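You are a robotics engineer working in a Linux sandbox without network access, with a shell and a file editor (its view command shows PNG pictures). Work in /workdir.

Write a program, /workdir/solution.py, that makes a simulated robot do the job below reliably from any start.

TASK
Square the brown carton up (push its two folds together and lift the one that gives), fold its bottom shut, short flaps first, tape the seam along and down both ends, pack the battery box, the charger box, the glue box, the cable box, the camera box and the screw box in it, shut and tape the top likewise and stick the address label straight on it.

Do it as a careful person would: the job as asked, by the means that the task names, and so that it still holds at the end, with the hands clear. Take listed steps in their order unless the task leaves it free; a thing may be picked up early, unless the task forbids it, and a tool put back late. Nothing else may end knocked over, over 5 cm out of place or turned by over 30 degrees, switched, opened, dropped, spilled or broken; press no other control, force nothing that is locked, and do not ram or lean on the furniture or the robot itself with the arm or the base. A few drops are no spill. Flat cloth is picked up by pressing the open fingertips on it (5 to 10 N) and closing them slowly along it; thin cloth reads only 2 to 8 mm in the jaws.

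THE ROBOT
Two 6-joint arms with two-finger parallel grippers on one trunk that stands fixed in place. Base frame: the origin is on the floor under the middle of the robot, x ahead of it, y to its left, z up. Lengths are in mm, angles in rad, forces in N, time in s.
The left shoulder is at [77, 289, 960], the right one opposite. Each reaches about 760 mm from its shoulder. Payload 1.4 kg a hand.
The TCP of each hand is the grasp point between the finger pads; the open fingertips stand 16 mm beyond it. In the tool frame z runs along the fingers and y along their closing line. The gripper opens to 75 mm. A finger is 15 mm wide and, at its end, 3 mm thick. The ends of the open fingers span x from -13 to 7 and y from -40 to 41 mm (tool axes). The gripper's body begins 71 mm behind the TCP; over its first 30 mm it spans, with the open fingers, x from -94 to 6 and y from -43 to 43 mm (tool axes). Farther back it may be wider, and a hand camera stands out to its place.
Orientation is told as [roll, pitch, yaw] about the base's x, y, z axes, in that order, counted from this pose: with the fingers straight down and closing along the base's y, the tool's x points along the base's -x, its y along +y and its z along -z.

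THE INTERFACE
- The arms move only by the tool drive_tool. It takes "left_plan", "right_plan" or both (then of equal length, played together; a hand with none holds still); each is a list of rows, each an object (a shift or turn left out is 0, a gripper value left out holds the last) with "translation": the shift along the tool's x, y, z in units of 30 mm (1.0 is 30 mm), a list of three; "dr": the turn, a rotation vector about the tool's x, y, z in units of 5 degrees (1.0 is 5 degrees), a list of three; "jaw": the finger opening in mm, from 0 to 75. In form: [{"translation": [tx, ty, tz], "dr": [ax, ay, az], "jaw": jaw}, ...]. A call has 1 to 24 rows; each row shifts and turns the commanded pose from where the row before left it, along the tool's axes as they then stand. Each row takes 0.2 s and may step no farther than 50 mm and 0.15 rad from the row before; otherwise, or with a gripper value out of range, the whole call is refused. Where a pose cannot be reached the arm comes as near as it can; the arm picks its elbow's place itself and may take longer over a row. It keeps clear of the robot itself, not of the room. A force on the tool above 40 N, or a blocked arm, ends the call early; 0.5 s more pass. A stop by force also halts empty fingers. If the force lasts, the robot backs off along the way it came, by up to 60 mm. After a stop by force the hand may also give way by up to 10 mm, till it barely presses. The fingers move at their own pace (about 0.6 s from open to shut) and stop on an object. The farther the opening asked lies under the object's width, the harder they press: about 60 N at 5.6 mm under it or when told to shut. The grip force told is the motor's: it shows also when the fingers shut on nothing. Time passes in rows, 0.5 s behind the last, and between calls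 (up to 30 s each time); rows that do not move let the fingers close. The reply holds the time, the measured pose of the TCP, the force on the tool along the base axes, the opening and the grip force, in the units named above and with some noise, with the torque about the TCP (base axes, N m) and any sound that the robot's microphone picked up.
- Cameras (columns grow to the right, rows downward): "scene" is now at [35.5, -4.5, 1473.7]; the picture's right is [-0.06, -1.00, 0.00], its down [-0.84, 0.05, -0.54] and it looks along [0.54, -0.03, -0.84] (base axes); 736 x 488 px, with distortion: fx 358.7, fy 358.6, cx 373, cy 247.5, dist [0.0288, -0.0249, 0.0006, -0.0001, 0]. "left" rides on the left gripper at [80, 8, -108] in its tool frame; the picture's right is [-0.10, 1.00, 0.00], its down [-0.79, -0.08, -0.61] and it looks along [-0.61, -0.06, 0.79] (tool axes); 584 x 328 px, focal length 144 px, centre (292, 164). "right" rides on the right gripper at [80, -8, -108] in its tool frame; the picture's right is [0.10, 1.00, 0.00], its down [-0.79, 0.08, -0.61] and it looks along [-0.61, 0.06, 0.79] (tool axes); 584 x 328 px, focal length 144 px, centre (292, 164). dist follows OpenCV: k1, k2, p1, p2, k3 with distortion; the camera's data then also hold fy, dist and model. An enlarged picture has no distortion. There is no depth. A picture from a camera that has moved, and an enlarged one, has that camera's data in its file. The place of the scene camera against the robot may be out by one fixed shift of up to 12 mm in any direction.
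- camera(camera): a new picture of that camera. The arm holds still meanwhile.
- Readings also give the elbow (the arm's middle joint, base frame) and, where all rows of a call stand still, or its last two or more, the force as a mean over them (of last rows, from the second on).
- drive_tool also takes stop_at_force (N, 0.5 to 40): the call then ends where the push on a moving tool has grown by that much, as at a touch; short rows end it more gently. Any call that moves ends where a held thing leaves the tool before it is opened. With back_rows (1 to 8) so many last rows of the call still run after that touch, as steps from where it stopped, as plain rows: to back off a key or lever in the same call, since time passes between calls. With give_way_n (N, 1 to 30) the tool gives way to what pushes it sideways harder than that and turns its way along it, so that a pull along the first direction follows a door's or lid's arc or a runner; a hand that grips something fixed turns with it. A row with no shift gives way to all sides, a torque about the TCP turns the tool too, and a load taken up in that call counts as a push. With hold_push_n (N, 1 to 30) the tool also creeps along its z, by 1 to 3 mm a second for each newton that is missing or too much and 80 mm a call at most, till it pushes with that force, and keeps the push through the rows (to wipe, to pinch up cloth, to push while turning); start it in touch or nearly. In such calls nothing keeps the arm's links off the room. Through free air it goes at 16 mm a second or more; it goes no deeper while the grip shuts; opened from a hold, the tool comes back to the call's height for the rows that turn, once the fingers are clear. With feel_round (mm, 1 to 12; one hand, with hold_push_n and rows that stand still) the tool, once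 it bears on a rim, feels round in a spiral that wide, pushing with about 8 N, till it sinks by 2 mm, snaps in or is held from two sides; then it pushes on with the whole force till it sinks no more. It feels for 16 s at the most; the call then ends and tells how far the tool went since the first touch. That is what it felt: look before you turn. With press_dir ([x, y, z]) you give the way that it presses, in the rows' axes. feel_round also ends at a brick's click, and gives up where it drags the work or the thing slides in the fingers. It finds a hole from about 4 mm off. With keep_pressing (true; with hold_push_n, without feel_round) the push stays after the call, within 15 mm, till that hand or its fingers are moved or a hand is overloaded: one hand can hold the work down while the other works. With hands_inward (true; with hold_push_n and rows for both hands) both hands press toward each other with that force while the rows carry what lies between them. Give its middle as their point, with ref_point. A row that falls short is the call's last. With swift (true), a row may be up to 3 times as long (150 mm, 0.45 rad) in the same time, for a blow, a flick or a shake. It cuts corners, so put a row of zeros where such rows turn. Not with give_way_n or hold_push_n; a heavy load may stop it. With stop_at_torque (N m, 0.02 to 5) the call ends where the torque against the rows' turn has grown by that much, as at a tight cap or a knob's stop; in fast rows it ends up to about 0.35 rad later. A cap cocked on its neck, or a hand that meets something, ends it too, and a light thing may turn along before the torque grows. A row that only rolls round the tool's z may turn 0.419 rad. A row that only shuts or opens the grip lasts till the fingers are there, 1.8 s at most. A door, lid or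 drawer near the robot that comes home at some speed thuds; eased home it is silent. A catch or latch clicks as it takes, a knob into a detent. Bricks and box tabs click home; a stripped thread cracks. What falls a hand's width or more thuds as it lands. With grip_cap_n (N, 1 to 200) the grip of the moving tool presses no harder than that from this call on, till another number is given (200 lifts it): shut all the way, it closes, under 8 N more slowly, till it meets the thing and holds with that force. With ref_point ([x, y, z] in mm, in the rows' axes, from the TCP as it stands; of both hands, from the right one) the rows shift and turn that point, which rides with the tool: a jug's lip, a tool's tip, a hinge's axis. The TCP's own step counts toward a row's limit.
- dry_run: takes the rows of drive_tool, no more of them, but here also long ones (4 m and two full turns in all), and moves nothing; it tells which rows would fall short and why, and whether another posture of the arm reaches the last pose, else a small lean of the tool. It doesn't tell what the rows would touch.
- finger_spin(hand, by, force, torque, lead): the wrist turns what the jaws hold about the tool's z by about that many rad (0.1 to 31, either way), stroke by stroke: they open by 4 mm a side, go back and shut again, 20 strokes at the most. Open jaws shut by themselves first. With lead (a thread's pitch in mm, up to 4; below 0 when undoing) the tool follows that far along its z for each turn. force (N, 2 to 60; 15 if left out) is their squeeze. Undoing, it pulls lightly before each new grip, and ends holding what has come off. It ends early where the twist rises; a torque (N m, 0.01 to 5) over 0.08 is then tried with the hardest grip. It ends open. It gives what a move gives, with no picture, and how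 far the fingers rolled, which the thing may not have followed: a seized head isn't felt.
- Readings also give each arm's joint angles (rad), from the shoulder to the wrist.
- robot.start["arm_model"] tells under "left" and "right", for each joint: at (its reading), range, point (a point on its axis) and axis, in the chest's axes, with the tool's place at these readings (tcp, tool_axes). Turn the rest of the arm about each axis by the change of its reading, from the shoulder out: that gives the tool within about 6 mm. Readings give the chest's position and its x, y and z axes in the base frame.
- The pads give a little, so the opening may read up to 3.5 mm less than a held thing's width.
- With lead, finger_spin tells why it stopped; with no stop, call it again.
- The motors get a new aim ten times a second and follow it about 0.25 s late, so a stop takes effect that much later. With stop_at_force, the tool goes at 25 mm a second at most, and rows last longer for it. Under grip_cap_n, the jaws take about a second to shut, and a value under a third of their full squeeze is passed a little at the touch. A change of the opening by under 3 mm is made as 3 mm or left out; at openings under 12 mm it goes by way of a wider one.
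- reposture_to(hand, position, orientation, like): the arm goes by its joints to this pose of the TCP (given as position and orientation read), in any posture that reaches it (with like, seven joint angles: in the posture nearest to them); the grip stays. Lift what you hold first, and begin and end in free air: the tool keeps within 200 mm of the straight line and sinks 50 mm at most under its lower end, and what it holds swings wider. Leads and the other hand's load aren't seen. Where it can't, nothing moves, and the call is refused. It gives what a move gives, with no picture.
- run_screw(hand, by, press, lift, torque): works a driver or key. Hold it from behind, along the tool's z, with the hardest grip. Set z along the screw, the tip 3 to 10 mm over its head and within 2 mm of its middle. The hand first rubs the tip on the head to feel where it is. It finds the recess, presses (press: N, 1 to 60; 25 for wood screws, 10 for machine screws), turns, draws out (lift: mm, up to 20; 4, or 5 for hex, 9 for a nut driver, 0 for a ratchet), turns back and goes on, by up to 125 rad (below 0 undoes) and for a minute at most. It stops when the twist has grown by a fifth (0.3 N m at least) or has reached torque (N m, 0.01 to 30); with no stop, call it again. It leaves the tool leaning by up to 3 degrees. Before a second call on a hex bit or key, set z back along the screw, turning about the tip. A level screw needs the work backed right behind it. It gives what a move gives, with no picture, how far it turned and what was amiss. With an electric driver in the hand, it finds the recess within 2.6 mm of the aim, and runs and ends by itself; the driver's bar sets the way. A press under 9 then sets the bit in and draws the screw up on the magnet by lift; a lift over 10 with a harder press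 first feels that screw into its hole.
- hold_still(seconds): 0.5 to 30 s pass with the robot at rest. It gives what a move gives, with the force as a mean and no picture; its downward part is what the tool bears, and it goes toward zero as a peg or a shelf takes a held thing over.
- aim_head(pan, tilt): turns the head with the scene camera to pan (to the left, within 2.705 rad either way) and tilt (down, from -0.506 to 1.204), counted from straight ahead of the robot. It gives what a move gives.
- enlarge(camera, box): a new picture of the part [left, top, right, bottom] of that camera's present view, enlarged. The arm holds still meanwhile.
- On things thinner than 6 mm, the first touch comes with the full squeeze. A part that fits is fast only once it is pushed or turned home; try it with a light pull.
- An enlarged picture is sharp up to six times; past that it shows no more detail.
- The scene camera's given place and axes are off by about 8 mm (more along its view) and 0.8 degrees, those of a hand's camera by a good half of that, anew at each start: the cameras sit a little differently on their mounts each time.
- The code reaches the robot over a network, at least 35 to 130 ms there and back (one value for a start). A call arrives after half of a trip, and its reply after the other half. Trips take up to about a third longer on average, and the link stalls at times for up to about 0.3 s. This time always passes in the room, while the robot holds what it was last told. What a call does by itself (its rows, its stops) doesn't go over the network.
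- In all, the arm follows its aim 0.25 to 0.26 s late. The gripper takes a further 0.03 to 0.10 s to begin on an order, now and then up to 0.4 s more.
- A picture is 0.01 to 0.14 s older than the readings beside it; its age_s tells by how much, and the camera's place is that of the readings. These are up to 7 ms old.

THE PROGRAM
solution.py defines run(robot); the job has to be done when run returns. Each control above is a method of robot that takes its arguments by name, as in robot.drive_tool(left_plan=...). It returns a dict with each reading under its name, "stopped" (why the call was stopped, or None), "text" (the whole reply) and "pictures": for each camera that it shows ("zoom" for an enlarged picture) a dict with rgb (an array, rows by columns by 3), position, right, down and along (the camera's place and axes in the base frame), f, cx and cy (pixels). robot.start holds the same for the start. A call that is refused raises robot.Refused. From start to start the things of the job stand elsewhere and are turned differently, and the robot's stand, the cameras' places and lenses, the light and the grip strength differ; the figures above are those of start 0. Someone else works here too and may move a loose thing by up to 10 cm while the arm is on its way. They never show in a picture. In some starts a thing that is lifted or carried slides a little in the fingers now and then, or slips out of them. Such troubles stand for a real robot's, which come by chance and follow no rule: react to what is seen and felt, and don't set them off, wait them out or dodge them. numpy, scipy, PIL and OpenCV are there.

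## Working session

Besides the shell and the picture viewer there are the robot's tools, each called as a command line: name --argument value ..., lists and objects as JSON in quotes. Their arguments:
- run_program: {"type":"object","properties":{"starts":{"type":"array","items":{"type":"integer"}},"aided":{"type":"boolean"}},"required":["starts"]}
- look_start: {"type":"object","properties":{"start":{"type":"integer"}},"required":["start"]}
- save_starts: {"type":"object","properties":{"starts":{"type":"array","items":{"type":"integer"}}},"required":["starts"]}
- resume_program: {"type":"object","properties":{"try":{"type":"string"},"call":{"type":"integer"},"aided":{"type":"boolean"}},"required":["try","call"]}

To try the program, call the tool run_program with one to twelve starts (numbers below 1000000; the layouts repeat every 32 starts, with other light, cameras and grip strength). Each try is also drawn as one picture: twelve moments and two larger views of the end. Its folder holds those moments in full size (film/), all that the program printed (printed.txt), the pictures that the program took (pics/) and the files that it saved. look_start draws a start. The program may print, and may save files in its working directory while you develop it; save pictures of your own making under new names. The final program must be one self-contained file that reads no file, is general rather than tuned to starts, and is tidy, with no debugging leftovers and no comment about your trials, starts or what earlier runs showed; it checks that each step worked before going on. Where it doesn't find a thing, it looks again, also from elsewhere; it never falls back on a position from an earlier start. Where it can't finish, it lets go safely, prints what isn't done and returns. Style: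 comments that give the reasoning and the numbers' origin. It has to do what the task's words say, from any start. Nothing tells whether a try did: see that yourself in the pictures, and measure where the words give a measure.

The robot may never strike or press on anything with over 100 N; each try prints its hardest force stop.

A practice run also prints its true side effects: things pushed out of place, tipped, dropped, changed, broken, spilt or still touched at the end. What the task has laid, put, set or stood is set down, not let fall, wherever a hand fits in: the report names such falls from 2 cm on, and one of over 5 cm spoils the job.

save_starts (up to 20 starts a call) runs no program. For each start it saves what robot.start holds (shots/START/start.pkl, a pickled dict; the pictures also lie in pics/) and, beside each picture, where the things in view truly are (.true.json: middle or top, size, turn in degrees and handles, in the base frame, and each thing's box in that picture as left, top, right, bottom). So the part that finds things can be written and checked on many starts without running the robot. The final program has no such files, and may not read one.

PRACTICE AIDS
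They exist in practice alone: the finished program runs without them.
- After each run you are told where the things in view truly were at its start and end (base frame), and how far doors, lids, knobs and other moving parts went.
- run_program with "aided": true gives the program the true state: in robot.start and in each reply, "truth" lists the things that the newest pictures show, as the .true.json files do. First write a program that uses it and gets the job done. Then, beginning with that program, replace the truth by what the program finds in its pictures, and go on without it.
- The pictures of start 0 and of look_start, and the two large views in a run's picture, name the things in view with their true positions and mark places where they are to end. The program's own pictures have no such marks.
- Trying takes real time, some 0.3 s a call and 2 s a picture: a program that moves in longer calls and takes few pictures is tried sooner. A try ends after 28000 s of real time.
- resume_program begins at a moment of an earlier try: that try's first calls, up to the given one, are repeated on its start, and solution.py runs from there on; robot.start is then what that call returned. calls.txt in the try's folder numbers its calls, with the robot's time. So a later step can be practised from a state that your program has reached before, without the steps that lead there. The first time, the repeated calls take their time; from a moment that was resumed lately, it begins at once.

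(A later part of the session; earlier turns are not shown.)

```bash
cd /workdir && sed -n 420,841p src/job.py
```

```text
            self.carry(lambda start: moving_way(start, place, self.tipped))
            self.expect(slice(3), place)
            self.check_carton()
        raise Failed("the carton does not go where it should")

    def tip_till(self, tipped):
        """The open tube is taken only once, straight from where it was squared up: each squeeze may shear it."""
        self.check_carton()
        for _ in range(5):
            if self.tipped == tipped:
                return
            if self.tipped > 0:
                self.move_to(self.plan.tipping)
            elif self.carton[WALLS] < 75:
                self.square_up()
            before = self.carton
            self.carry(lambda start: tipping_way(start, self.plan.tipping, self.tipped))
            self.expect([0, 1, 2, TIPPED], (*self.plan.tipping, self.tipped + 1))
            self.check_carton(before)
        raise Failed("the carton does not tip over")

    # ---- flaps

    def fold(self, pose_of, normal_of, stages, force, most):
        """Both fingertips follow their flaps through stages that give each hand an angle. Each pushes the harder the
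        more its flap lags, and also along the flap against any slipping of more than 4 mm: nearer the crease it would
        shove the whole carton."""
        arms, first, forces = self.arms, stages[0], both(lambda hand: vec(force, 0.5))
        for hand in HANDS:
            self.scene.go(hand, shifted(pose_of(hand, first[hand], 18), 35 * Z), jaw=0)
        self.confirm_carton()
        arms.together(lambda hand: pose_of(hand, first[hand], 18), step=12)
        arms.settle(*HANDS, within=2.5, tries=2)
        arms.together(lambda hand: pose_of(hand, first[hand]), lambda hand: 2 * normal_of(hand, first[hand]), step=6)
        for angles in stages[1:]:
            axes = both(lambda hand: np.array([normal_of(hand, angles[hand]), normal_of(hand, angles[hand] - 90)]))
            for _ in range(3):
                arms.together(lambda hand: pose_of(hand, angles[hand]), lambda hand: forces[hand] @ axes[hand], step=9, rows=2)
                lags = both(lambda hand: axes[hand] @ arms.lag(hand))
                forces = both(lambda hand: np.clip(forces[hand] + 0.2 * (lags[hand] - np.clip(lags[hand], (0, 0), (0, 4))), (1, -1.5), (most, 3.5)))
                if np.max(list(lags.values())) < 7:
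                    break
            if np.max(list(lags.values())) > 25:
                raise Failed("a flap does not give")
            if min(along for _, along in lags.values()) < -22:
                raise Failed("a fingertip has slipped off its flap")

    def fold_short_flaps(self):
        """They stay shut only after they have been bent far in and held there; the longer while the carton is empty,
        for then a long flap that rubs on them shoves it away."""
        arms, top, entries, (near, far) = self.arms, TOP[self.tipped], self.flaps(short=True), self.long_flaps()
        # The hands keep midway between the edges of the long flaps.
        place = local(self.carton, FLAP * (sin(near) - sin(far)) / 2, 0, self.carton[2])

        def pose_of(hand, angle, off=3.0):
            return short_flap_pose(hand, place, top, angle, off)

        def normal_of(hand, angle):
            return turn(Z, place[2]) @ vec(0, -SIDE[hand] * cos(angle), -sin(angle))

        angles = (min(0, *self.carton[entries]), 20, 40, 60, 80, 100, 120, 140, 155)
        self.fold(pose_of, normal_of, [dict.fromkeys(HANDS, angle) for angle in angles], 3, 4)
        arms.hold(4 if self.packed else 8)
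        arms.follow(both(lambda hand: [pose_of(hand, angle) for angle in (130, 100, 70, 50)]), push=both(lambda hand: 0 * Z), step=10)
        arms.together(lambda hand: shifted(arms.goal(hand), 75 * Z - 30 * normal_of(hand, 0)), step=20)
        self.expect(entries, 88)
        self.check_carton()
        if min(self.carton[entries]) < 70:
            raise Failed("a short flap springs back too far")
        self.expect(entries, 90)

    def long_flap_normal(self, hand, angle):
        return turn(Z, self.carton[2]) @ vec(SIDE[hand] * cos(angle), 0, -sin(angle))

    def break_crease(self, stiff):
        """Bend only that hand's long flap. The other crease has been bent before and is too weak to hold the carton
        against it, so the other fingertip backs the wall, 10 mm below its crease."""
        def pose_of(hand, angle, off=3.0):
            return long_flap_pose(hand, self.carton, TOP[self.tipped] - 77 * (hand != stiff), angle, off)

        stages = [{**dict.fromkeys(HANDS, 0), stiff: angle} for angle in range(0, 71, 10)]
        self.fold(pose_of, self.long_flap_normal, stages, 5, 8)
        self.arms.follow(both(lambda hand: [pose_of(hand, stage[hand], 18) for stage in stages[::-1]]), push=both(lambda hand: 0 * Z), step=12)
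        self.check_carton()

    def crease_long_flaps(self):
        """Both at once, so that their pushes cancel. Held shut for a while, they spring back to about 53 degrees: near
        enough for one hand to shut both."""
        arms, place, top, entries = self.arms, self.carton[:3], TOP[self.tipped], self.flaps(short=False)

        def pose_of(hand, angle, off=3.0):
            return long_flap_pose(hand, place, top, angle, off)

        angles = np.linspace(min(self.carton[entries]) - 3, 90, 10)
        self.fold(pose_of, self.long_flap_normal, [dict.fromkeys(HANDS, angle) for angle in angles], 5, 8)
        arms.together(lambda hand: pose_of(hand, 90), lambda hand: -9 * Z, rows=2)
        arms.hold(7)
        away = both(lambda hand: turn(Z, place[2]) @ Y * SIDE[hand])
        arms.together(lambda hand: pose_of(hand, 90), lambda hand: 0 * Z, rows=2)
        arms.follow(both(lambda hand: [pose_of(hand, 70), pose_of(hand, 50, 8), pose_of(hand, 30, 15),
                                       shifted(pose_of(hand, 30, 15), 150 * away[hand] + 30 * Z)]), step=12)
        self.expect(entries, 53)
        self.check_carton()
        if min(self.carton[entries]) < 30:
            raise Failed("a long flap springs back too far")

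    def fold_flaps(self):
        """A short flap that stands a few degrees too high jams the long ones, so a second try begins with it too, if the
        long flaps leave the 95 mm that a hand needs between them."""
        self.check_carton()
        self.move_to(self.plan.tipping if self.tipped == 1 else self.plan.packing)
        if not self.shut(short=True) or 2 * HALF_WIDE - FLAP * sum(map(sin, self.long_flaps())) > 95:
            self.fold_short_flaps()
        if self.long_flaps().min() < 15 < self.long_flaps().max():
            self.break_crease(HANDS[self.long_flaps().argmin()])
        self.crease_long_flaps()

    # ---- tape

    def see_gun_in_hand(self):
        if not self.holds("right"):
            raise Failed("the tape gun was lost")
        views = [self.scene.look("right"), self.scene.look_closer("slip")]
        if not self.scene.locate("slip", views, (3, 1, 3, 2, 6, 3), play=15, least=GLIMPSED):
            raise Failed("the tape gun does not sit in the hand as it should")
        held = gun_in_hand(self.world["slip"])
        self.note_grip("right", "gun", inverse(held))
        self.arms.arm["right"].point = held[0] + held[1] @ ROLLER
        return held

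    def shut_long_flaps(self, place, top):
        """The open left fingers come down astride the seam and close in as the flaps go down."""
        arms = self.arms
        arms.arm["left"].point = TIP_CORNER
        self.scene.go("left", straddle_pose(place, top, 75), jaw=75)
        self.confirm_carton()
        arms.settle("left", within=2, tries=2)
        arms.line("left", straddle_pose(place, top, 44), step=10, jaw=68)
        if self.carton[self.flaps(short=False)].min() < 80:
            for above, jaw, force in ((32, 58, 5), (18, 48, 9)):
                arms.line("left", straddle_pose(place, top, above), push=-force * Z, step=6, jaw=jaw, rows=2)
        arms.bear("left", straddle_pose(place, top, 0), HOLD_PUSH, step=6, jaw=42)
        if arms.spot("left")[2] > top + 13:
            raise Failed("the long flaps do not go down")
        self.expect(self.flaps(short=False), 89)

    def lay_tape(self):
        """Up the far right end wall, along the seam and down the other end, never leaving the card: tape holds only
        where the roller has pressed it, and is cut some 80 mm beyond the last such place. The soft hold lets the
        carton slide a little, so both edges are found by feel."""
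        arms, scene, place, top = self.arms, self.scene, self.carton[:3], TOP[self.tipped]
        K, held, aside = turn(Z, place[2]), inverse(self.held["right"][1]), 0.0

        def roll(along, height, pitch, push=(0, 0), step=7):
            nonlocal aside
            arms.line("right", taping_pose(place, held, along, height, pitch, aside), push=K @ vec(0, *push), step=step, swing=4)
            if not self.holds("right"):
                raise Failed("the tape gun was lost")
            off, along, height = K.T @ (arms.spot("right") - vec(*place[:2], 0))
            aside = np.clip(aside - 0.5 * off, -14, 14)
            return along, height

        scene.go("right", taping_pose(place, held, -190, top - 20, 25))
        self.shut_long_flaps(place, top)
        roll(-160, top - 55, 25, step=15)
        held = self.see_gun_in_hand()
        roll(-150, top - 55, 25)
        arms.settle("right", within=3)
        wall, _ = roll(-135, top - 55, 25, (5.5, 0), step=4)
        wall, _ = roll(min(wall, -130), top - 21, 25, (5.5, 0))
        # The arm yields 8 mm a newton, and the roller would shoot that far past the edge: so it eases off first.
        for up in range(-10, 24, 5):
            along, _ = roll(wall, top + up, 25, (2, 0))
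            if along > wall + 10:
                break
        _, height = roll(max(along, wall + 18), top + 10, 25, (0, -6))
        for along in (60, 105):
            _, height = roll(wall + along, height, 20, (1, -6))
        # The tape now holds the flaps; the left hand makes way and holds the carton by the far flap.
        arms.shift("left", 40 * Z, push=0 * Z, step=10)
        arms.arm["left"].point = TIP
        scene.go("left", pin_pose(place, top, 30), jaw=0, but=["carton"])
        arms.bear("left", pin_pose(place, top, -4), HOLD_PUSH, step=6)
        for along, pitch in ((140, 10), (175, 0), (205, -25), (235, -50)):
            _, height = roll(wall + along, height, pitch, (1, -6))
        for beyond in range(245, 285, 4):
            along, lower = roll(wall + beyond, height, -55, (1, -4))
            if lower < height - 8:
                break
        along, _ = roll(along, lower - 5, -58, (-5.5, -1))
        along, _ = roll(along, top - 30, -58, (-5.5, -1))
        for down in (1, 3, 4):
            along, height = roll(along, top - 55, -58, (-5.5, -down))
            if height < top - 48:
                break
        roll(along + 25, top - 55, -45)
        roll(along + 42, top - 58, -25)
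        roll(along + 42, top + 55, -25, step=12)
        arms.shift("left", vec(0, 30, 40), push=0 * Z, step=12)

    def lay_gun_down(self):
        """Where it was taken, unless the hand can hardly get there any more with the hold that it now has."""
        if self.holds("right"):
            place, grasp = self.world["gun"], self.held["right"][1]
            if self.plan.grasp_room("gun", place, grasp, self.scene.blocks("gun")) < 0:
                place = self.plan.parking("gun", grasp)[0]
            self.put("right", place)

    def tape(self):
        self.check_carton()
        if not self.tape_laid:
            if distance(self.carton, self.plan.taping) > 14:
                self.lay_gun_down()
                self.move_to(self.plan.taping)
            if self.long_flaps().min() < 35:
                self.lay_gun_down()
                self.fold_flaps()
                self.move_to(self.plan.taping)
            if not self.holds("right"):
                self.world["slip"] = np.zeros(6)
                self.fetch("gun")
                self.check_carton()
            self.lay_tape()
            self.tape_laid = True
        self.scene.rest("left")
        self.lay_gun_down()
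        self.check_carton()
        taped, self.tape_laid = self.scene.sees_tape(TOP[self.tipped]), False
        if not taped:
            raise Failed("the tape does not run along the seam and down both ends")
        self.expect(self.flaps(short=False), 90)

    # ---- packing

    def over_carton(self):
        """The left hand's pose above the open top."""
        return best_of((entry_pose(self.carton, lean) for lean in (12, 18, 24, 30)), lambda pose: self.scene.room("left", pose, []))[0]

    def pack(self, name):
        arms, scene = self.arms, self.scene
        if name in self.packed:
            return
        self.check_carton()
        if name not in scene.on_table and not self.holds("left"):
            # It has slipped out of the fingers, maybe over the carton.
            scene.go("left", self.over_carton())
            if scene.sees_inside(name):
                return self.packed.add(name)
        if self.holds("left") and distance(self.carton, self.plan.packing) > 14:
            self.park(name)
        self.move_to(self.plan.packing)
        self.fetch(name)
        entry, inside = self.over_carton(), packing_pose(self.carton, name, self.held["left"][1])
        scene.go("left", entry)
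        if not self.holds("left"):
            raise Failed("the load was lost on the way")
        self.confirm_carton()
        arms.settle("left", within=3, tries=2)
        arms.line("left", blend(entry, inside, 0.8), step=15)
        self.packed.add(name)
        arms.line("left", shifted(inside, 10 * Z), step=10)
        arms.line("left", shifted(inside, -2 * Z), step=4)
        self.let_go("left", 13)
        arms.line("left", blend(inside, entry, 0.2), step=8)
        arms.line("left", entry, step=20)
        if not scene.sees_inside(name):
            scene.rest()
            if scene.seek(name):
                self.packed.remove(name)
                raise Failed("the box lies on the table")

    # ---- label

    def take_label(self):
        arms, scene, plan = self.arms, self.scene, self.plan
        self.check_carton()
        self.world["label"] = np.r_[scene.feeder, LABEL_HEIGHT]
        if not scene.locate("label", [scene.look_closer("label")], (8, 8, 3)):
            scene.find("label")
        scene.feeder = self.world["label"][:3]
        if plan.labelling_needs(self.carton[:3])[1] < 0.5:
            self.move_to(plan.choose(places_near(self.carton, range(325, 461, 15), range(-20, -261, -20), range(0, 61, 15)), plan.labelling_needs))
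        grasp = plan.label_grasp(self.carton)[0]

        def pose(along, up):
            return label_pose(self.world["label"], along, self.world["label"][3] + up, *grasp)

        def on_feeder():
            return scene.locate("label", [scene.look("left")], (5, 5, 2, 5), play=12)

        scene.go("left", pose(-95, 30), jaw=24)
        if not on_feeder():
            raise Failed("the label is not where it was")
        arms.line("left", pose(-75, 0), step=12)
        arms.settle("left")
        arms.line("left", pose(LABEL_GRIP, 0), step=6)
        arms.settle("left", tries=2)
        # The label will slant as the fingers do: they rise first, so that they do not dig it into the feeder.
        rise = LABEL_STIFF * cos(grasp[2])
        arms.line("left", pose(LABEL_GRIP, rise), step=3)
        arms.grip("left", 0)
        arms.follow({"left": [pose(LABEL_GRIP - back, rise + up) for back, up in ((10, 8), (30, 25), (60, 60), (100, 140))]}, step=7)
        if on_feeder():
            raise Failed("the label has stayed on its feeder")
        self.held["left"] = "label", grasp[:2]
        # It hangs down at about 47 degrees.
        hanging = np.array([(21, 0, -22, 38), (50, 0, -51, 38)])
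        arms.arm["left"].carried = carried_along(hanging, inverse(label_pose(np.zeros(3), 0, 0, *grasp[:2])))

    def stick_label(self):
        arms, scene = self.arms, self.scene
        if not self.holds("left"):
            self.take_label()
        top, spot, grasp = TOP[3], label_spot(self.carton), self.held["left"][1]
        scene.go("left", label_pose(spot, -11, top + 110, *grasp))
        arms.line("left", label_pose(spot, -11, top + 88, *grasp))
        arms.settle("left")
        # Its far end touches first, and the hand swings down about that.
        arms.follow({"left": [label_pose(spot, along, top + up, *grasp) for along, up in ((-11, 70), (-21, 55), (-31, 35), (-39, 18), (-42, 10))]}, step=6)
        arms.arm["left"].carried = EMPTY

        def dab(along, across, then=lambda: None):
            arms.line("right", dab_pose(spot, along, across, 12), step=15)
            arms.line("right", dab_pose(spot, along, across), push=-4 * Z, step=4)
            then()
            arms.line("right", dab_pose(spot, along, across, 12), push=0 * Z, step=6)

        def slip_off():
            arms.grip("left", 14)
            arms.line("left", label_pose(spot, -85, top + 11, *grasp), step=5)
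            self.forget("left")

        scene.go("right", dab_pose(spot, 42, 0, 40), jaw=0)
        dab(42, 0, slip_off)
        arms.line("left", label_pose(spot, -130, top + 50, *grasp))
        scene.rest("left")
        for along, across in ((0, 0), (-42, 22), (-42, -22), (42, -22), (42, 22)):
            dab(along, across)
        arms.shift("right", 40 * Z)
        self.check_carton()
        self.world["label"] = np.r_[spot, top]
        if not scene.locate("label", [scene.look_closer("carton")]):
            raise Failed("the label is not on the carton")

    def return_gun(self):
        for _ in range(4):
            self.refind("gun")
            if self.holds("right") and self.plan.grasp_room("gun", self.gun_home, self.held["right"][1], self.scene.blocks("gun")) > -0.8:
                self.put("right", self.gun_home)
            self.lay_gun_down()
            # Well within the 50 mm and 30 degrees that are allowed.
            if np.linalg.norm((self.world["gun"] - self.gun_home)[:2]) < 25 and abs(wrap(self.world["gun"][2] - self.gun_home[2])) < 15:
                return
            blocks = self.scene.blocks("gun")
            grasp, mark = best_of(grasps_for("gun"), lambda grasp: min(self.plan.grasp_room("gun", self.world["gun"], grasp, blocks),
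                                                                      self.plan.grasp_room("gun", self.gun_home, squared(grasp), blocks)))
            if mark < -0.3:
                self.park("gun")
            else:
                self.take("gun", grasp)
        raise Failed("the tape gun could not be put back")

    # ---- the whole

    def free_hands(self):
        """Whatever is still held is laid down."""
        if self.holds("left") and self.held["left"][0] in BOXES:
            self.park(self.held["left"][0])
        self.scene.rest()

    def steps(self):
        def closing(end):
            return [(f"fold the {end} flaps", self.fold_flaps), (f"tape the {end}", self.tape)]

        return [("look round", self.look_round), ("make room", self.make_room), ("square the carton up", self.square_up),
                ("turn its bottom up", lambda: self.tip_till(1)), *closing("bottom"), ("stand it upright", lambda: self.tip_till(3)),
                *((f"pack the {name} box", functools.partial(self.pack, name)) for name in BOXES),
                *closing("top"), ("stick the label on", self.stick_label)]

    def back_off(self):
        """Stop pushing, then draw the hands back along their fingers and up; out of the carton straight up."""
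        arms = self.arms
        arms.play(both(lambda hand: [arms.pose(hand)] * 3), push=both(lambda hand: 0 * Z))
        for hand in HANDS:
            if not self.holds(hand):
                self.forget(hand)
            p, R = arms.goal(hand)
            if hand == "left" and self.tipped == 3 and p[2] < TOP[3] + 60 and gap(np.array([(*p, 0)]), [self.scene.block_of("carton")]) < -15 \
                    and self.carton[self.flaps(short=True)].max() < 45:
                arms.line(hand, self.over_carton(), step=12)
                continue
            options = [(p - back * R[:, 2] + up * Z, R) for back, up in ((35, 35), (0, 45), (40, 0), (0, 0))]
            if self.held.get(hand, "-")[0] == "gun" and abs(R[2, 2]) < 0.5:
                # The roller comes off an end wall first.
                outward = turn(Z, self.carton[2]) @ Y
                outward *= np.sign(outward @ (arms.spot(hand) - local(self.carton, 0, 0, 0)))
                options = [(p + out * outward + up * Z, R) for out, up in ((25, 70), (0, 70), (0, 0))]
            arms.line(hand, best_of(options, lambda pose: 1 + self.scene.room(hand, pose, []))[0], step=12)

    def attempt(self, name, step):
        """Each step begins by looking, so after a mishap it can simply be begun again."""
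        for _ in range(6):
            try:
                step()
                return True
            except (Failed, self.robot.Refused) as trouble:
                print(f"{name}: {trouble}")
            try:
                self.back_off()
            except (Failed, self.robot.Refused) as trouble:
                print(f"backing off: {trouble}")
        return False


def run(robot):
    job = Job(robot)
    steps = job.steps()
    while steps and job.attempt(*steps[0]):
        del steps[0]
    tidying = [("put the tape gun back", job.return_gun)] * (job.gun_home is not None) + [("clear the hands", job.free_hands)]
    steps += [step for step in tidying if not job.attempt(*step)]
    print("Not done: " + "; ".join(name for name, _ in steps) if steps else "The parcel is packed, taped and labelled.")
```

```bash
cd /workdir && cat src/scene.py; sed -n 55,100p runs/119_start1032/log.txt | cut -c1-200
```

```text
# ---------------------------------------------------------------- what is where

# Here the arms are out of the scene camera's way.
REST = both(lambda hand: (vec(150, 540 * SIDE[hand], 1000), leaning(60 * SIDE[hand], 0, 0)))
# Pan and tilt of the head: the first shows the whole table, the others are for a second look.
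HEAD = ((-0.15, 1.0), (0.2, 1.0), (-0.5, 0.95))
# Fingertip places and leanings from which the left hand looks at the table (mirrored for the right one).
# They turn every joint far enough to tell its zero from the others'.
SURVEY = (((330, 260, 900), (-20, 0, 0, 0)), ((400, 130, 880), (-30, 5, 0, -70)), ((400, 60, 900), (-35, 10, 0, 70)),
          ((430, -20, 900), (-45, 25, 25, 0)), ((350, 120, 900), (-30, 10, -35, 20)), ((450, 60, 930), (-40, 65, 0, 90)),
          ((280, 120, 900), (-45, -12, 0, -30)), ((400, 80, 900), (0, 20, -42, 0)))
# A thing counts as seen when this share of its outline lies on edges of the right colour; less will do where a hand hides some of it.
SEEN, GLIMPSED = 0.5, 0.4


class Scene:
    """What is known about the things on the table, and moves that keep clear of them."""

    def __init__(self, robot, arms):
        self.robot, self.arms, self.grey = robot, arms, {}
        self.world = {key: np.zeros(len(spread)) for key, spread in ERRORS.items()}
        self.world.update({name: np.zeros(3) for name in ("gun", *BOXES)}, slip=np.zeros(6),
                          label=vec(0, 0, 0, LABEL_HEIGHT), carton=vec(0, 0, 0, FLAT, *[0] * 9))
        self.on_table, self.feeder, self.overview = set(), None, None

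    def look(self, camera, box=None):
        if box is None:
            picture = self.robot.camera(camera=camera)["pictures"][camera]
        else:
            picture = self.robot.enlarge(camera=camera, box=box)["pictures"]["zoom"]
        view = View(picture, camera, self.arms.reply)
        # The cameras keep their exposure, so the table's grey is measured once.
        if camera not in self.grey:
            self.grey[camera] = view.table_grey(self.world)
        view.balance(self.grey[camera])
        if camera == "scene":
            view.hide(np.vstack([arm_balls(hand, self.arms.pose(hand), self.arms.width(hand)) for hand in HANDS]), self.world)
        return view

    def look_closer(self, *names):
        """An enlarged scene picture of these things, with 20 px to spare around them."""
        self.overview.q = both(lambda hand: read_joints(self.arms.reply, hand))
        corners = np.vstack([points for name in names for _, points in self.overview.shape(name, self.world)])
        pixels, size = self.overview.pixels(corners, self.world), vec(*self.overview.light.shape[::-1])
        half = size / 2 * np.clip(((np.ptp(pixels, axis=0) + 40) / size).max(), 0.2, 1)
        middle = np.clip((pixels.min(0) + pixels.max(0)) / 2, half, size - half)
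        return self.look("scene", [int(edge) for edge in (*(middle - half), *(middle + half))])

    def aim(self, pan, tilt):
        self.robot.aim_head(pan=pan, tilt=tilt)
        self.overview = self.look("scene")

    def locate(self, name, views, spread=(15, 15, 8), play=25, least=SEEN):
        """Correct a thing's state from these views. False, with the state as it was, if it is not there."""
        before = self.world[name]
        if fit(self.world, views, [name], {name: spread}, (play, 10, 4)) > least:
            return True
        self.world[name] = before
        return False

    def locate_under(self, hand, name):
        """The same with the camera of the hand above it, which hides some of it. Seen from afar, its turn may be
        well off; the gun's about its roll."""
        view, before, pivot = self.look(hand), self.world[name], ROLL * (name == "gun")
        guesses = [vec(*(local(before, *pivot) - turn(Z, before[2] + turned) @ pivot)[:2], before[2] + turned)
                   for turned in (0, 10, -10, 20, -20, 30, -30, 40, -40)]
        found, share = self.best_match(name, guesses, view, (15, 15, 8), (15, 10, 4), 0.6)
        if share > GLIMPSED:
            self.world[name] = found
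        return share > GLIMPSED

    def best_match(self, name, guesses, view, spread, plays, enough):
        """The state that fits best when begun from these guesses, the earlier ones first, and its share."""
        best = -1.0
        for guess in guesses:
            trial = {**self.world, name: guess}
            share = fit(trial, [view], [name], {name: spread}, plays)
            if share > best + 0.03:
                best, found = share, trial[name]
            if best > enough:
                break
        return found, best

    def seek(self, name, fresh=True):
        """Seek a flat thing on the whole table, if need be with the head turned elsewhere."""
        for aim in HEAD:
            fresh = fresh or aim != HEAD[0]
            if fresh:
                self.aim(*aim)
            place, score = search(self.overview, self.world, name, (self.on_table | {"board"}) - {name})
            self.world[name] = np.r_[place, self.world[name][3:]]
            found = score > 0.3
            if found:
                view = self.look_closer(name) if fresh else self.overview
                if name in BOXES:
                    self.see_which_side_up(name, view)
                found = self.locate(name, [view], (25, 25, 12), 40)
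            if found:
                break
        if aim != HEAD[0]:
            self.aim(*HEAD[0])
        self.on_table = self.on_table | {name} if found else self.on_table - {name}
        return found

    def see_which_side_up(self, name, view):
        """A box that has fallen or toppled may lie on its side. BOXES is given its size as it lies."""
        def share(size):
            BOXES[name] = size
            return self.best_match(name, [self.world[name]], view, (25, 25, 12), (40, 10, 4), 1)[1]

        height, width, length = sorted(BOXES[name])
        flat, on_its_side = (length, width, height), (length, height, width)
        BOXES[name] = on_its_side if share(on_its_side) > max(share(flat) + 0.15, 0.6) else flat

    def find(self, name, fresh=True):
        if not self.seek(name, fresh):
            raise Failed(f"the {name} is not in sight")

    def moved_boxes(self):
        """The boxes that someone has moved on the table. One that is seen nowhere counts as hidden where it was."""
        before = {name: self.world[name] for name in BOXES if name in self.on_table}
        view = before and self.look_closer(*before)
        for name, place in before.items():
            if not (self.locate(name, [view]) or self.seek(name)) or np.linalg.norm((self.world[name] - place)[:2]) < 15:
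                self.world[name] = place
                self.on_table.add(name)
        return [name for name, place in before.items() if self.world[name] is not place]

    def turn_right_way_round(self, view):
        """The flat carton's upper layer has a dark slot 170 mm from its left fold and 240 from its right one."""
        state = self.world["carton"]

        def darkness(y):
            line = [[local(state, x, y + across, TABLE + 13) for across in range(-9, 10)] for x in (-120, -100, -80, 80, 100, 120)]
            return -np.nanmean(np.min(lookup(view.light, view.pixels(np.array(line), self.world)), axis=1))

        if darkness(-HALF_LONG) > darkness(HALF_LONG - 2 * HALF_WIDE):
            self.world["carton"] = np.r_[local(state, 0, -2 * HALF_WIDE, 0)[:2], wrap(state[2] + 180), state[3:]]

    def survey(self):
        """Find everything, then let both hands look at it: one fit of all the pictures gives the things' places
        together with the errors of the cameras and the arms."""
        world, marks = self.world, ["carton", *BOXES]
        self.rest()
        self.aim(*HEAD[0])
        world["table"] = find_table(self.overview, world)
        world["board"] = find_board(self.overview, world)
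        for name in ("gun", "carton", "label", *BOXES):
            self.find(name, fresh=False)
        self.feeder = world["label"][:3]
        views = [self.look_closer("carton", "gun"), self.look_closer("label", *BOXES)]
        self.turn_right_way_round(views[0])
        for hand in HANDS:
            own, mirror = [], vec(SIDE[hand], 1, SIDE[hand], SIDE[hand])
            for (x, y, z), lean in SURVEY:
                self.go(hand, tip_at(vec(x, y if hand == "left" else -y - 80, z), leaning(*mirror * lean)))
                own.append(self.look(hand))
            self.rest(hand)
            fit(world, own, marks + ["fingers"], {key: ERRORS[key] for key in (hand, hand + " camera")}, (40, 20, 10))
            views += own
        if fit(world, views, marks + ["fingers"], {**ERRORS, **dict.fromkeys(marks, (30, 30, 10))}, (8, 5, 3)) < 0.6:
            raise Failed("the cameras do not agree on where the things are")
        for hand in HANDS:
            self.arms.arm[hand].calibrate(world[hand])
        world["table"], world["board"] = find_table(self.overview, world), find_board(self.overview, world)
        if not (self.locate("gun", views[:1]) and self.locate("label", views[1:2])):
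            raise Failed("the tape gun or the label is not where it was first seen")
        self.feeder = world["label"][:3]

    def fixtures(self):
        """The blocks that stay: the board, made thick, and the feeder with the label that juts from it."""
        if self.feeder is None:
            return []
        middle, K, half = cuboid(shape_of("board", *self.world["board"]), turn(Z, self.world["board"][2]) @ turn(Y, BOARD_LEAN))
        return [(middle + 40 * K[:, 0], K, half + 40 * X), (local(self.feeder, 14, 0, TABLE + 38), turn(Z, self.feeder[2]), vec(72, 60, 38))]

    def block_of(self, name, state=None):
        state = self.world[name] if state is None else state
        if name in BOXES:
            return (*on_table(state, TABLE + BOXES[name][2] / 2), vec(*BOXES[name]) / 2)
        if name == "gun":
            return (*on_table(state, GUN_HEIGHT), vec(155, 64, 29))
        return cuboid(shape_of(name, *state), turn(Z, state[2]))

    def blocks(self, *but):
        return self.fixtures() + [self.block_of(name) for name in self.on_table - {"label", *but}]

    def obstacles(self, name):
        """The blocks to be minded in getting at a thing; it does no harm if the hand brushes the flat carton."""
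        return self.blocks(name, *["carton"] * int(self.world["carton"][WALLS] < 10))

    def room(self, hand, pose, blocks, push=(0, 0, 0), jaw=0.0, carried=None):
        """1 or more where a pose is well within reach and clear of the blocks, below 0 where it may touch one, below -1
        where it cannot be taken. The robot tests its stand against the command, which lies beyond the pose by the bend
        of the joints."""
        arm = self.arms.arm[hand]
        q = arm.joints(*pose)
        if slack(q) < 0:
            return slack(q) / 0.1 - 1
        q = q + arm.bend(q, vec(*push))
        return min(slack(q) / 0.1, (gap_to_stand(hand, pose_for(hand, q)) - arm.off_the_stand) / 10,
                   gap(arm_balls(hand, pose, jaw, arm.carried if carried is None else carried), blocks) / 12)

    def go(self, hand, pose, jaw=None, but=()):
        """A free move: straight in the joints if that is clear, else raised, else drawn in toward the shoulder."""
        arms, arm = self.arms, self.arms.arm[hand]
        start, end, drawn_in = arm.q, arm.joints(*pose), arm.joints(*REST[hand])
        # In free air the hand need not be exact, so it may go a little beyond what the plans allow.
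        if slack(end) < -0.08:
            raise Failed(f"the {hand} hand cannot reach {np.round(pose[0])}")
        other = HANDS[hand == "left"]
        other_arm = arm_balls(other, arms.goal(other), arms.width(other), arms.arm[other].carried)
        blocks, width = self.blocks(*but) + [TABLE_TOP], max(arms.width(hand), jaw or 0)
        pace = 0.6 if len(arm.carried) else 1.0

        def raised(q, by):
            return np.clip(q + vec(0, -by, 0, by, 0, 0), np.minimum(q, LOW + 0.05), np.maximum(q, HIGH - 0.05))

        def rating(route):
            path = [arm.goal] + arms.arc(hand, route, 0.6)
            gaps = np.array([min(gap(balls, blocks), gap_between(balls, other_arm) - 20, gap_to_stand(hand, step))
                             for step in path for balls in [arm_balls(hand, step, width, arm.carried)]])
            # 20 mm are wanted, except near an end that has less itself.
            steps = np.arange(len(path))
            return 1.2 + (gaps - np.minimum(20, np.minimum(gaps[0] + 4 * steps, gaps[-1] + 4 * steps[::-1]))).min() / 10

        routes = [[start, end]] + [[start, raised(start, a), raised(end, b), end]
                                   for a, b in ((0, 0.15), (0.15, 0), (0.15, 0.15), (0, 0.3), (0.3, 0), (0.3, 0.3), (0.5, 0.5))]
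        routes += [[start, raised(start, a), np.r_[start[0], drawn_in[1:]], np.r_[end[0], drawn_in[1:]], raised(end, a), end] for a in (0.2, 0.4)]
        route, mark = best_of(routes, rating)
        if mark < -1.5:
            raise Failed(f"the {hand} hand has no clear way to {np.round(pose[0])}")
        arm.trim[:] = 0
        arms.play({hand: arms.arc(hand, route, pace)}, jaw=None if jaw is None else {hand: jaw}, push={hand: np.zeros(3)})

    def rest(self, *hands):
        for hand in hands or HANDS:
            if apart(self.arms.goal(hand), REST[hand])[0] > 30 or self.arms.width(hand) > 5:
                self.go(hand, REST[hand], jaw=0)

    def see_carton(self, *others):
        """Look at the standing carton, which may also be in one of the other given states. Unless nearly all of an
        outline fits, seek it at the middle of the brown patch too, turned either way; the best match counts."""
        state = self.world["carton"]
        # Only the uppermost flaps move, and these only till they are shut for good.
        uppermost = np.repeat([round(state[TIPPED]) == tipped for tipped in (1, 3)], 4)
        spread = (15, 15, 8, 6, *12 * (uppermost & (state[4:12] != 90)))

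        found, share = self.best_match("carton", (state, *others), self.look_closer("carton"), spread, (25, 10, 4), 0.96)
        if share > 0.85:
            self.world["carton"] = found
            return
        self.aim(*HEAD[0])
        card = from_above(self.overview, self.world, self.overview.likeliest("card"), TABLE + 90)
        brown = patches(over_table(self.world) & (card > 0.5), 130 ** 2)
        # Till some flaps are shut, it may have been pushed out of square as well.
        slants = () if np.any(state[4:12] == 90) else (60, 30, 120)
        kinds = [state, *others] + [np.r_[kind[:3], walls, kind[4:]] for walls in slants for kind in (state, *others)]

        def on_patch(kind, turned):
            rest = np.r_[kind[2] + turned, kind[3:]]
            middle = np.vstack([points for _, points in shape_of("carton", 0, 0, *rest)]).mean(0)
            return np.r_[brown[0].mean(0) - middle[:2], rest]

        guesses = [on_patch(kind, turned) for kind in kinds for turned in range(-45, 46, 15) if brown]
        self.world["carton"] = self.best_match("carton", (state, *guesses), self.overview, (50, 50, 12, 25, *spread[4:]), (60, 25, 10, 4), 0.96)[0]
        if not self.locate("carton", [self.look_closer("carton")], spread, least=0.65):
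            self.world["carton"] = state
            raise Failed("the carton is not in sight as it should be")

    def sees_inside(self, name):
        """Whether the left hand, over the open carton, sees that box's colour on 6 square cm of its inside."""
        view = self.look("left")
        spots = np.array([[local(self.world["carton"], a, b, TABLE + 30) for a in range(-80, 81, 3)] for b in range(-110, 111, 3)])
        like = lookup(view.likeliest(material_of(name)).astype(np.float32), view.pixels(spots, self.world))
        return np.sum(like > 0.4) * 3 ** 2 > 600

    def sees_tape(self, top):
        """Whether the card is redder in the middle than beside it, all along the seam and down both end walls. The
        tape's ratio of red to green is 8 to 23 % above the card's, except where it glints: there it is brighter."""
        place, from_head = self.world["carton"], self.look_closer("carton")
        self.go("right", peering_pose(place, top))
        from_hand = self.look("right")
        self.rest("right")

        def colour(view, stations, *asides):
            points = np.array([[local(place, aside, *station) for aside in asides] for station in stations])
            return lookup(np.log(view.rgb + 1), view.pixels(points, self.world)).mean(1)

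        def taped(view, stations, glint=math.inf):
            red, green, _ = (colour(view, stations, -11, -7, 7, 11) - colour(view, stations, -60, -45, 45, 60)).T
            return np.all((red - green > 0.04) | (red > glint))

        near, far = ([(end * (HALF_LONG + CARD), top - down) for down in (18, 32)] for end in (1, -1))
        return taped(from_head, [(along, top) for along in range(-100, 101, 25)], 0.12) and taped(from_head, near) and taped(from_hand, far)
[ 42   76] glue [404.  155.2 -21.5] None
[ 42   76] cable [426.4 255.5   0.5] None
[ 42   76] camera [572.9 254.7  72.4] None
[ 42   76] screw [534.4  -0.   42.6] None
[ 42   76] ===== make room
[ 42   76] > make_room
[ 42   76]  > park charger
[ 42   76]   > take charger
[ 43   89]    m24 l:[552 116 821] lag[ -4 -32  -7] P[0 0 0] w70 
[ 44   90]    m1 l:[545  82 811] lag[3 2 3] P[0 0 0] w70 
[ 45   90]    FIT charger 0.35 [45] [554.6  98.7  10.3] | true None
[ 45   90]    FIT charger 0.35 [45] [553.9  95.7  24.7] | true None
[ 45   90]    FIT charger 0.30 [45] [553.6 100.    2.6] | true None
[ 45   90]    FIT charger 0.30 [45] [553.6  95.   27. ] | true None
[ 45   90]    FIT charger 0.23 [45] [552.9 101.5  -6.7] | true None
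[ 45   90]    FIT charger 0.25 [45] [553.5  94.8  30.1] | true None
[ 45   90]    FIT charger 0.21 [45] [553.4 101.9 -19.7] | true None
[ 45   90]    FIT charger 0.18 [45] [554.9  99.2  42.5] | true None
[ 45   90]    FIT charger 0.00 [45] [565.4  88.4 -37.9] | true None
[ 46   96]    m24 l:[152 542 984] lag[-1  0  0] P[0 0 0] w0 
[ 49   97]    FIT charger 0.81 [49] [539.9  76.8   8. ] | true None
[ 49   97]    FIT charger 1.00 [49] [548.   84.    7.8] | true None
[ 49   97]    FIT charger 1.00 [49] [548.   84.    7.8] | true None
[ 49   97]   > take charger
[ 50  103]    m24 l:[547  84 813] lag[1 0 1] P[0 0 0] w70 
[ 51  103]    FIT charger 0.29 [51] [556.2 101.4  10.4] | true None
[ 51  103]    FIT charger 0.29 [51] [557.   97.   23.7] | true None
[ 51  103]    FIT charger 0.27 [51] [555.5 102.9   2.7] | true None
[ 51  103]    FIT charger 0.30 [51] [556.5  97.1  26.6] | true None
[ 51  103]    FIT charger 0.19 [51] [555.1 102.4 -10.1] | true None
[ 51  103]    FIT charger 0.25 [51] [556.1  95.3  33.1] | true None
[ 51  103]    FIT charger 0.00 [51] [566.4  83.6 -27.6] | true None
[ 51  103]    FIT charger 0.21 [51] [554.7  99.1  47.2] | true None
[ 51  103]    FIT charger 0.18 [51] [558.  100.6 -29.5] | true None
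[ 52  108]    m24 l:[151 542 984] lag[0 1 0] P[0 0 0] w0 
[ 55  109]    FIT charger 0.82 [55] [539.9  76.8   8. ] | true None
[ 55  109]    FIT charger 1.00 [55] [548.   84.    7.8] | true None
[ 55  109]    FIT charger 1.00 [55] [548.   84.    7.8] | true None
[ 55  109]   > take charger
[ 56  115]    m24 l:[547  84 813] lag[1 0 1] P[0 0 0] w70 
[ 57  115]    FIT charger 0.31 [57] [555.8 101.2  10.1] | true None
[ 57  115]    FIT charger 0.31 [57] [557.4  97.4  25.8] | true None
[ 57  115]    FIT charger 0.25 [57] [555.1 102.8   1.3] | true None
[ 57  115]    FIT charger 0.30 [57] [556.2  97.2  27. ] | true None
[ 57  115]    FIT charger 0.21 [57] [552.3 103.8 -12.3] | true None
[ 57  115]    FIT charger 0.17 [57] [557.3  91.   39.5] | true None
```

```bash
cd /workdir && sed -n 1,58p runs/119_start1032/log.txt | cut -c1-260 | grep -v ' m[0-9]* [lr]:'; cat tmp/rf.py; python3 -W ignore tmp/rf.py 119_start1032:51
```

```text
[  0    0] ===== look round
[  0    0] > look_round
[  6    8]  FIT gun 0.61 [6] [ 528.3 -602.2   17.5] | true None
[  6    8]  FIT carton 0.92 [6] [ 513.9 -191.2  -10.8    2.     0.     0.     0.     0.     0.     0.     0.     0.     0. ] | true 
[  6    8]  FIT label 1.00 [6] [679.  149.8   7.1 815. ] | true None
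[  6    8]  FIT battery 0.78 [6] [372.9  29.7  79.4] | true None
[  6    8]  FIT battery 1.00 [6] [388.5  29.2  77. ] | true None
[  6    8]  FIT battery 1.00 [6] [388.5  29.2  77. ] | true None
[  6    8]  FIT charger 0.84 [6] [550.2  68.5   7.5] | true None
[  6    8]  FIT charger 1.00 [6] [558.2  76.5   7.2] | true None
[  6    8]  FIT charger 1.00 [6] [558.2  76.5   7.2] | true None
[  6    8]  FIT glue 1.00 [6] [412.5 152.1 -21.9] | true None
[  6    8]  FIT glue 0.88 [6] [413.6 151.9 -22.7] | true None
[  6    8]  FIT glue 0.88 [6] [413.6 151.9 -22.7] | true None
[  6    8]  FIT cable 0.54 [6] [432.3 256.3  -0.5] | true None
[  6    8]  FIT cable 1.00 [6] [438.5 254.3   0.5] | true None
[  6    8]  FIT cable 1.00 [6] [438.5 254.3   0.5] | true None
[  6    8]  FIT camera 0.69 [6] [582.4 252.6  78.2] | true None
[  6    8]  FIT camera 0.89 [6] [588.  251.2  71.6] | true None
[  6    8]  FIT camera 0.89 [6] [588.  251.2  71.6] | true None
[  6    8]  FIT screw 0.79 [6] [537.1  -9.1  51.1] | true None
[  6    8]  FIT screw 1.00 [6] [543.2  -9.2  42.4] | true None
[  6    8]  FIT screw 1.00 [6] [543.2  -9.2  42.4] | true None
[ 25   44]  FIT 0.37 cpu 1.0 {'left': array([ 1.7,  1.9, -0.1, -4.9,  1.5, -4.4,  3.7, -0.2, 23.6]), 'left camera': array([ -2. , -14.6,   9.2,  -1.2,   1. ,   0.4])}
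[ 42   76]  FIT 0.76 cpu 1.0 {'right': array([-1. , -0.4,  1. , -2.7,  1.2, -0.2, 10.8, -6.3, -0.5]), 'right camera': array([-1.4, -0.1,  6.3,  0.2, -0.2,  0.3])}
[ 42   76]  FIT 0.63 cpu 3.2 {'scene': array([-2.9,  5.9,  8.8, -0. , -0.3, -1. ]), 'left': array([ 0.6,  0.4, -1.4, -2.6,  0.3, -3.8, -3.8,  3.1,  5.6]), 'right': array([ 0.1, -0. ,  1.3, -3.1,  1.3, -0.2, 10.9, -4.1,  1.6]), 'left camera': array([ -0.3, -11.
[ 42   76]  FIT gun 0.72 [7] [ 533.9 -589.3   23.2] | true None
[ 42   76]  FIT label 1.00 [8] [664.6 158.1   7.8 815. ] | true None
[ 42   76] PLAN [415. -35.   0.] [450. -75.  47.] [415. -35.   0.] [ 510.7 -179.1   -8.9] table [ 306. -919.  926.  419.] board [ 768. -322.   -5.]
[ 42   76] carton [ 510.7 -179.1   -8.9] 
[ 42   76] gun [ 533.9 -589.3   23.2] None
[ 42   76] label [664.6 158.1   7.8] None
[ 42   76] battery [381.7  34.7  76.6] None
[ 42   76] charger [548.1  83.9   7.8] None
[ 42   76] glue [404.  155.2 -21.5] None
[ 42   76] cable [426.4 255.5   0.5] None
[ 42   76] camera [572.9 254.7  72.4] None
[ 42   76] screw [534.4  -0.   42.6] None
"""rf.py RUN:CALL ... : redo the recorded fits at those calls with the present code, and draw them"""
exec(open('/workdir/tmp/v2.py').read())
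import glob
def rec(run):
    d=glob.glob(f'/workdir/runs/{run}*')[0];return d,pickle.load(open(d+'/rec.pkl','rb'))
def view_of(d,R,n):
    v=View.__new__(View);vars(v).update(R['views'][n]);f=sorted((x for x in glob.glob(f'{d}/pics/*.png') if '/000_' not in x),key=lambda x:int(x.split('/')[-1].split('_')[0]))[list(R['views']).index(n)]
    v.rgb=cv2.imread(f)[:,:,::-1].astype(np.float32);v.balance(R['grey'][v.name]);return v
def drawfit(v,names,w,s=1):
    im=cv2.resize(v.rgb[:,:,::-1].astype(np.uint8),None,fx=s,fy=s,interpolation=cv2.INTER_CUBIC)
    for n in names:
        if n=='fingers' and v.name=='scene': continue
        sh=v.shape(n,w)
        for p in v.outline(sh,w)[1]:
            if np.isfinite(p).all() and abs(p).max()<5000: cv2.circle(im,(int(p[0]*s),int(p[1]*s)),1,(255,0,255),-1)
        for p in v.edges(sh,w,4)[2]: cv2.circle(im,(int(p[0]*s),int(p[1]*s)),1,(0,255,0),-1)
    return im
def tile(ims,cols=2,W=760):
    ims=[cv2.resize(im,(W,int(im.shape[0]*W/im.shape[1])),interpolation=cv2.INTER_AREA) for im in ims];ims+=[ims[0]*0]*(-len(ims)%cols);rows=[]
    for i in range(0,len(ims),cols):
        H=max(im.shape[0] for im in ims[i:i+cols]);rows.append(np.hstack([np.pad(im,((0,H-im.shape[0]),(0,0),(0,0))) for im in ims[i:i+cols]]))
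    cv2.imwrite('/workdir/tmp/t.png',np.vstack(rows))
if __name__=='__main__':
    ims=[]
    for a in sys.argv[1:]:
        run,n=a.split(':');d,R=rec(run)
        _,w,vs,names,free,plays,share,after=[f for f in R['fits'] if f[0]==int(n)][0]
        V=[view_of(d,R,k) for k in vs];sh=fit(w,V,names,free,plays);print(a,names,'%.2f was %.2f'%(sh,share),[w[k] for k in free])
        ims+=[drawfit(v,names,w,2) for v in V]
    tile(ims,2,640)
119_start1032:51 ['charger'] 0.29 was 0.29 [array([556.2, 101.4,  10.4])]
```

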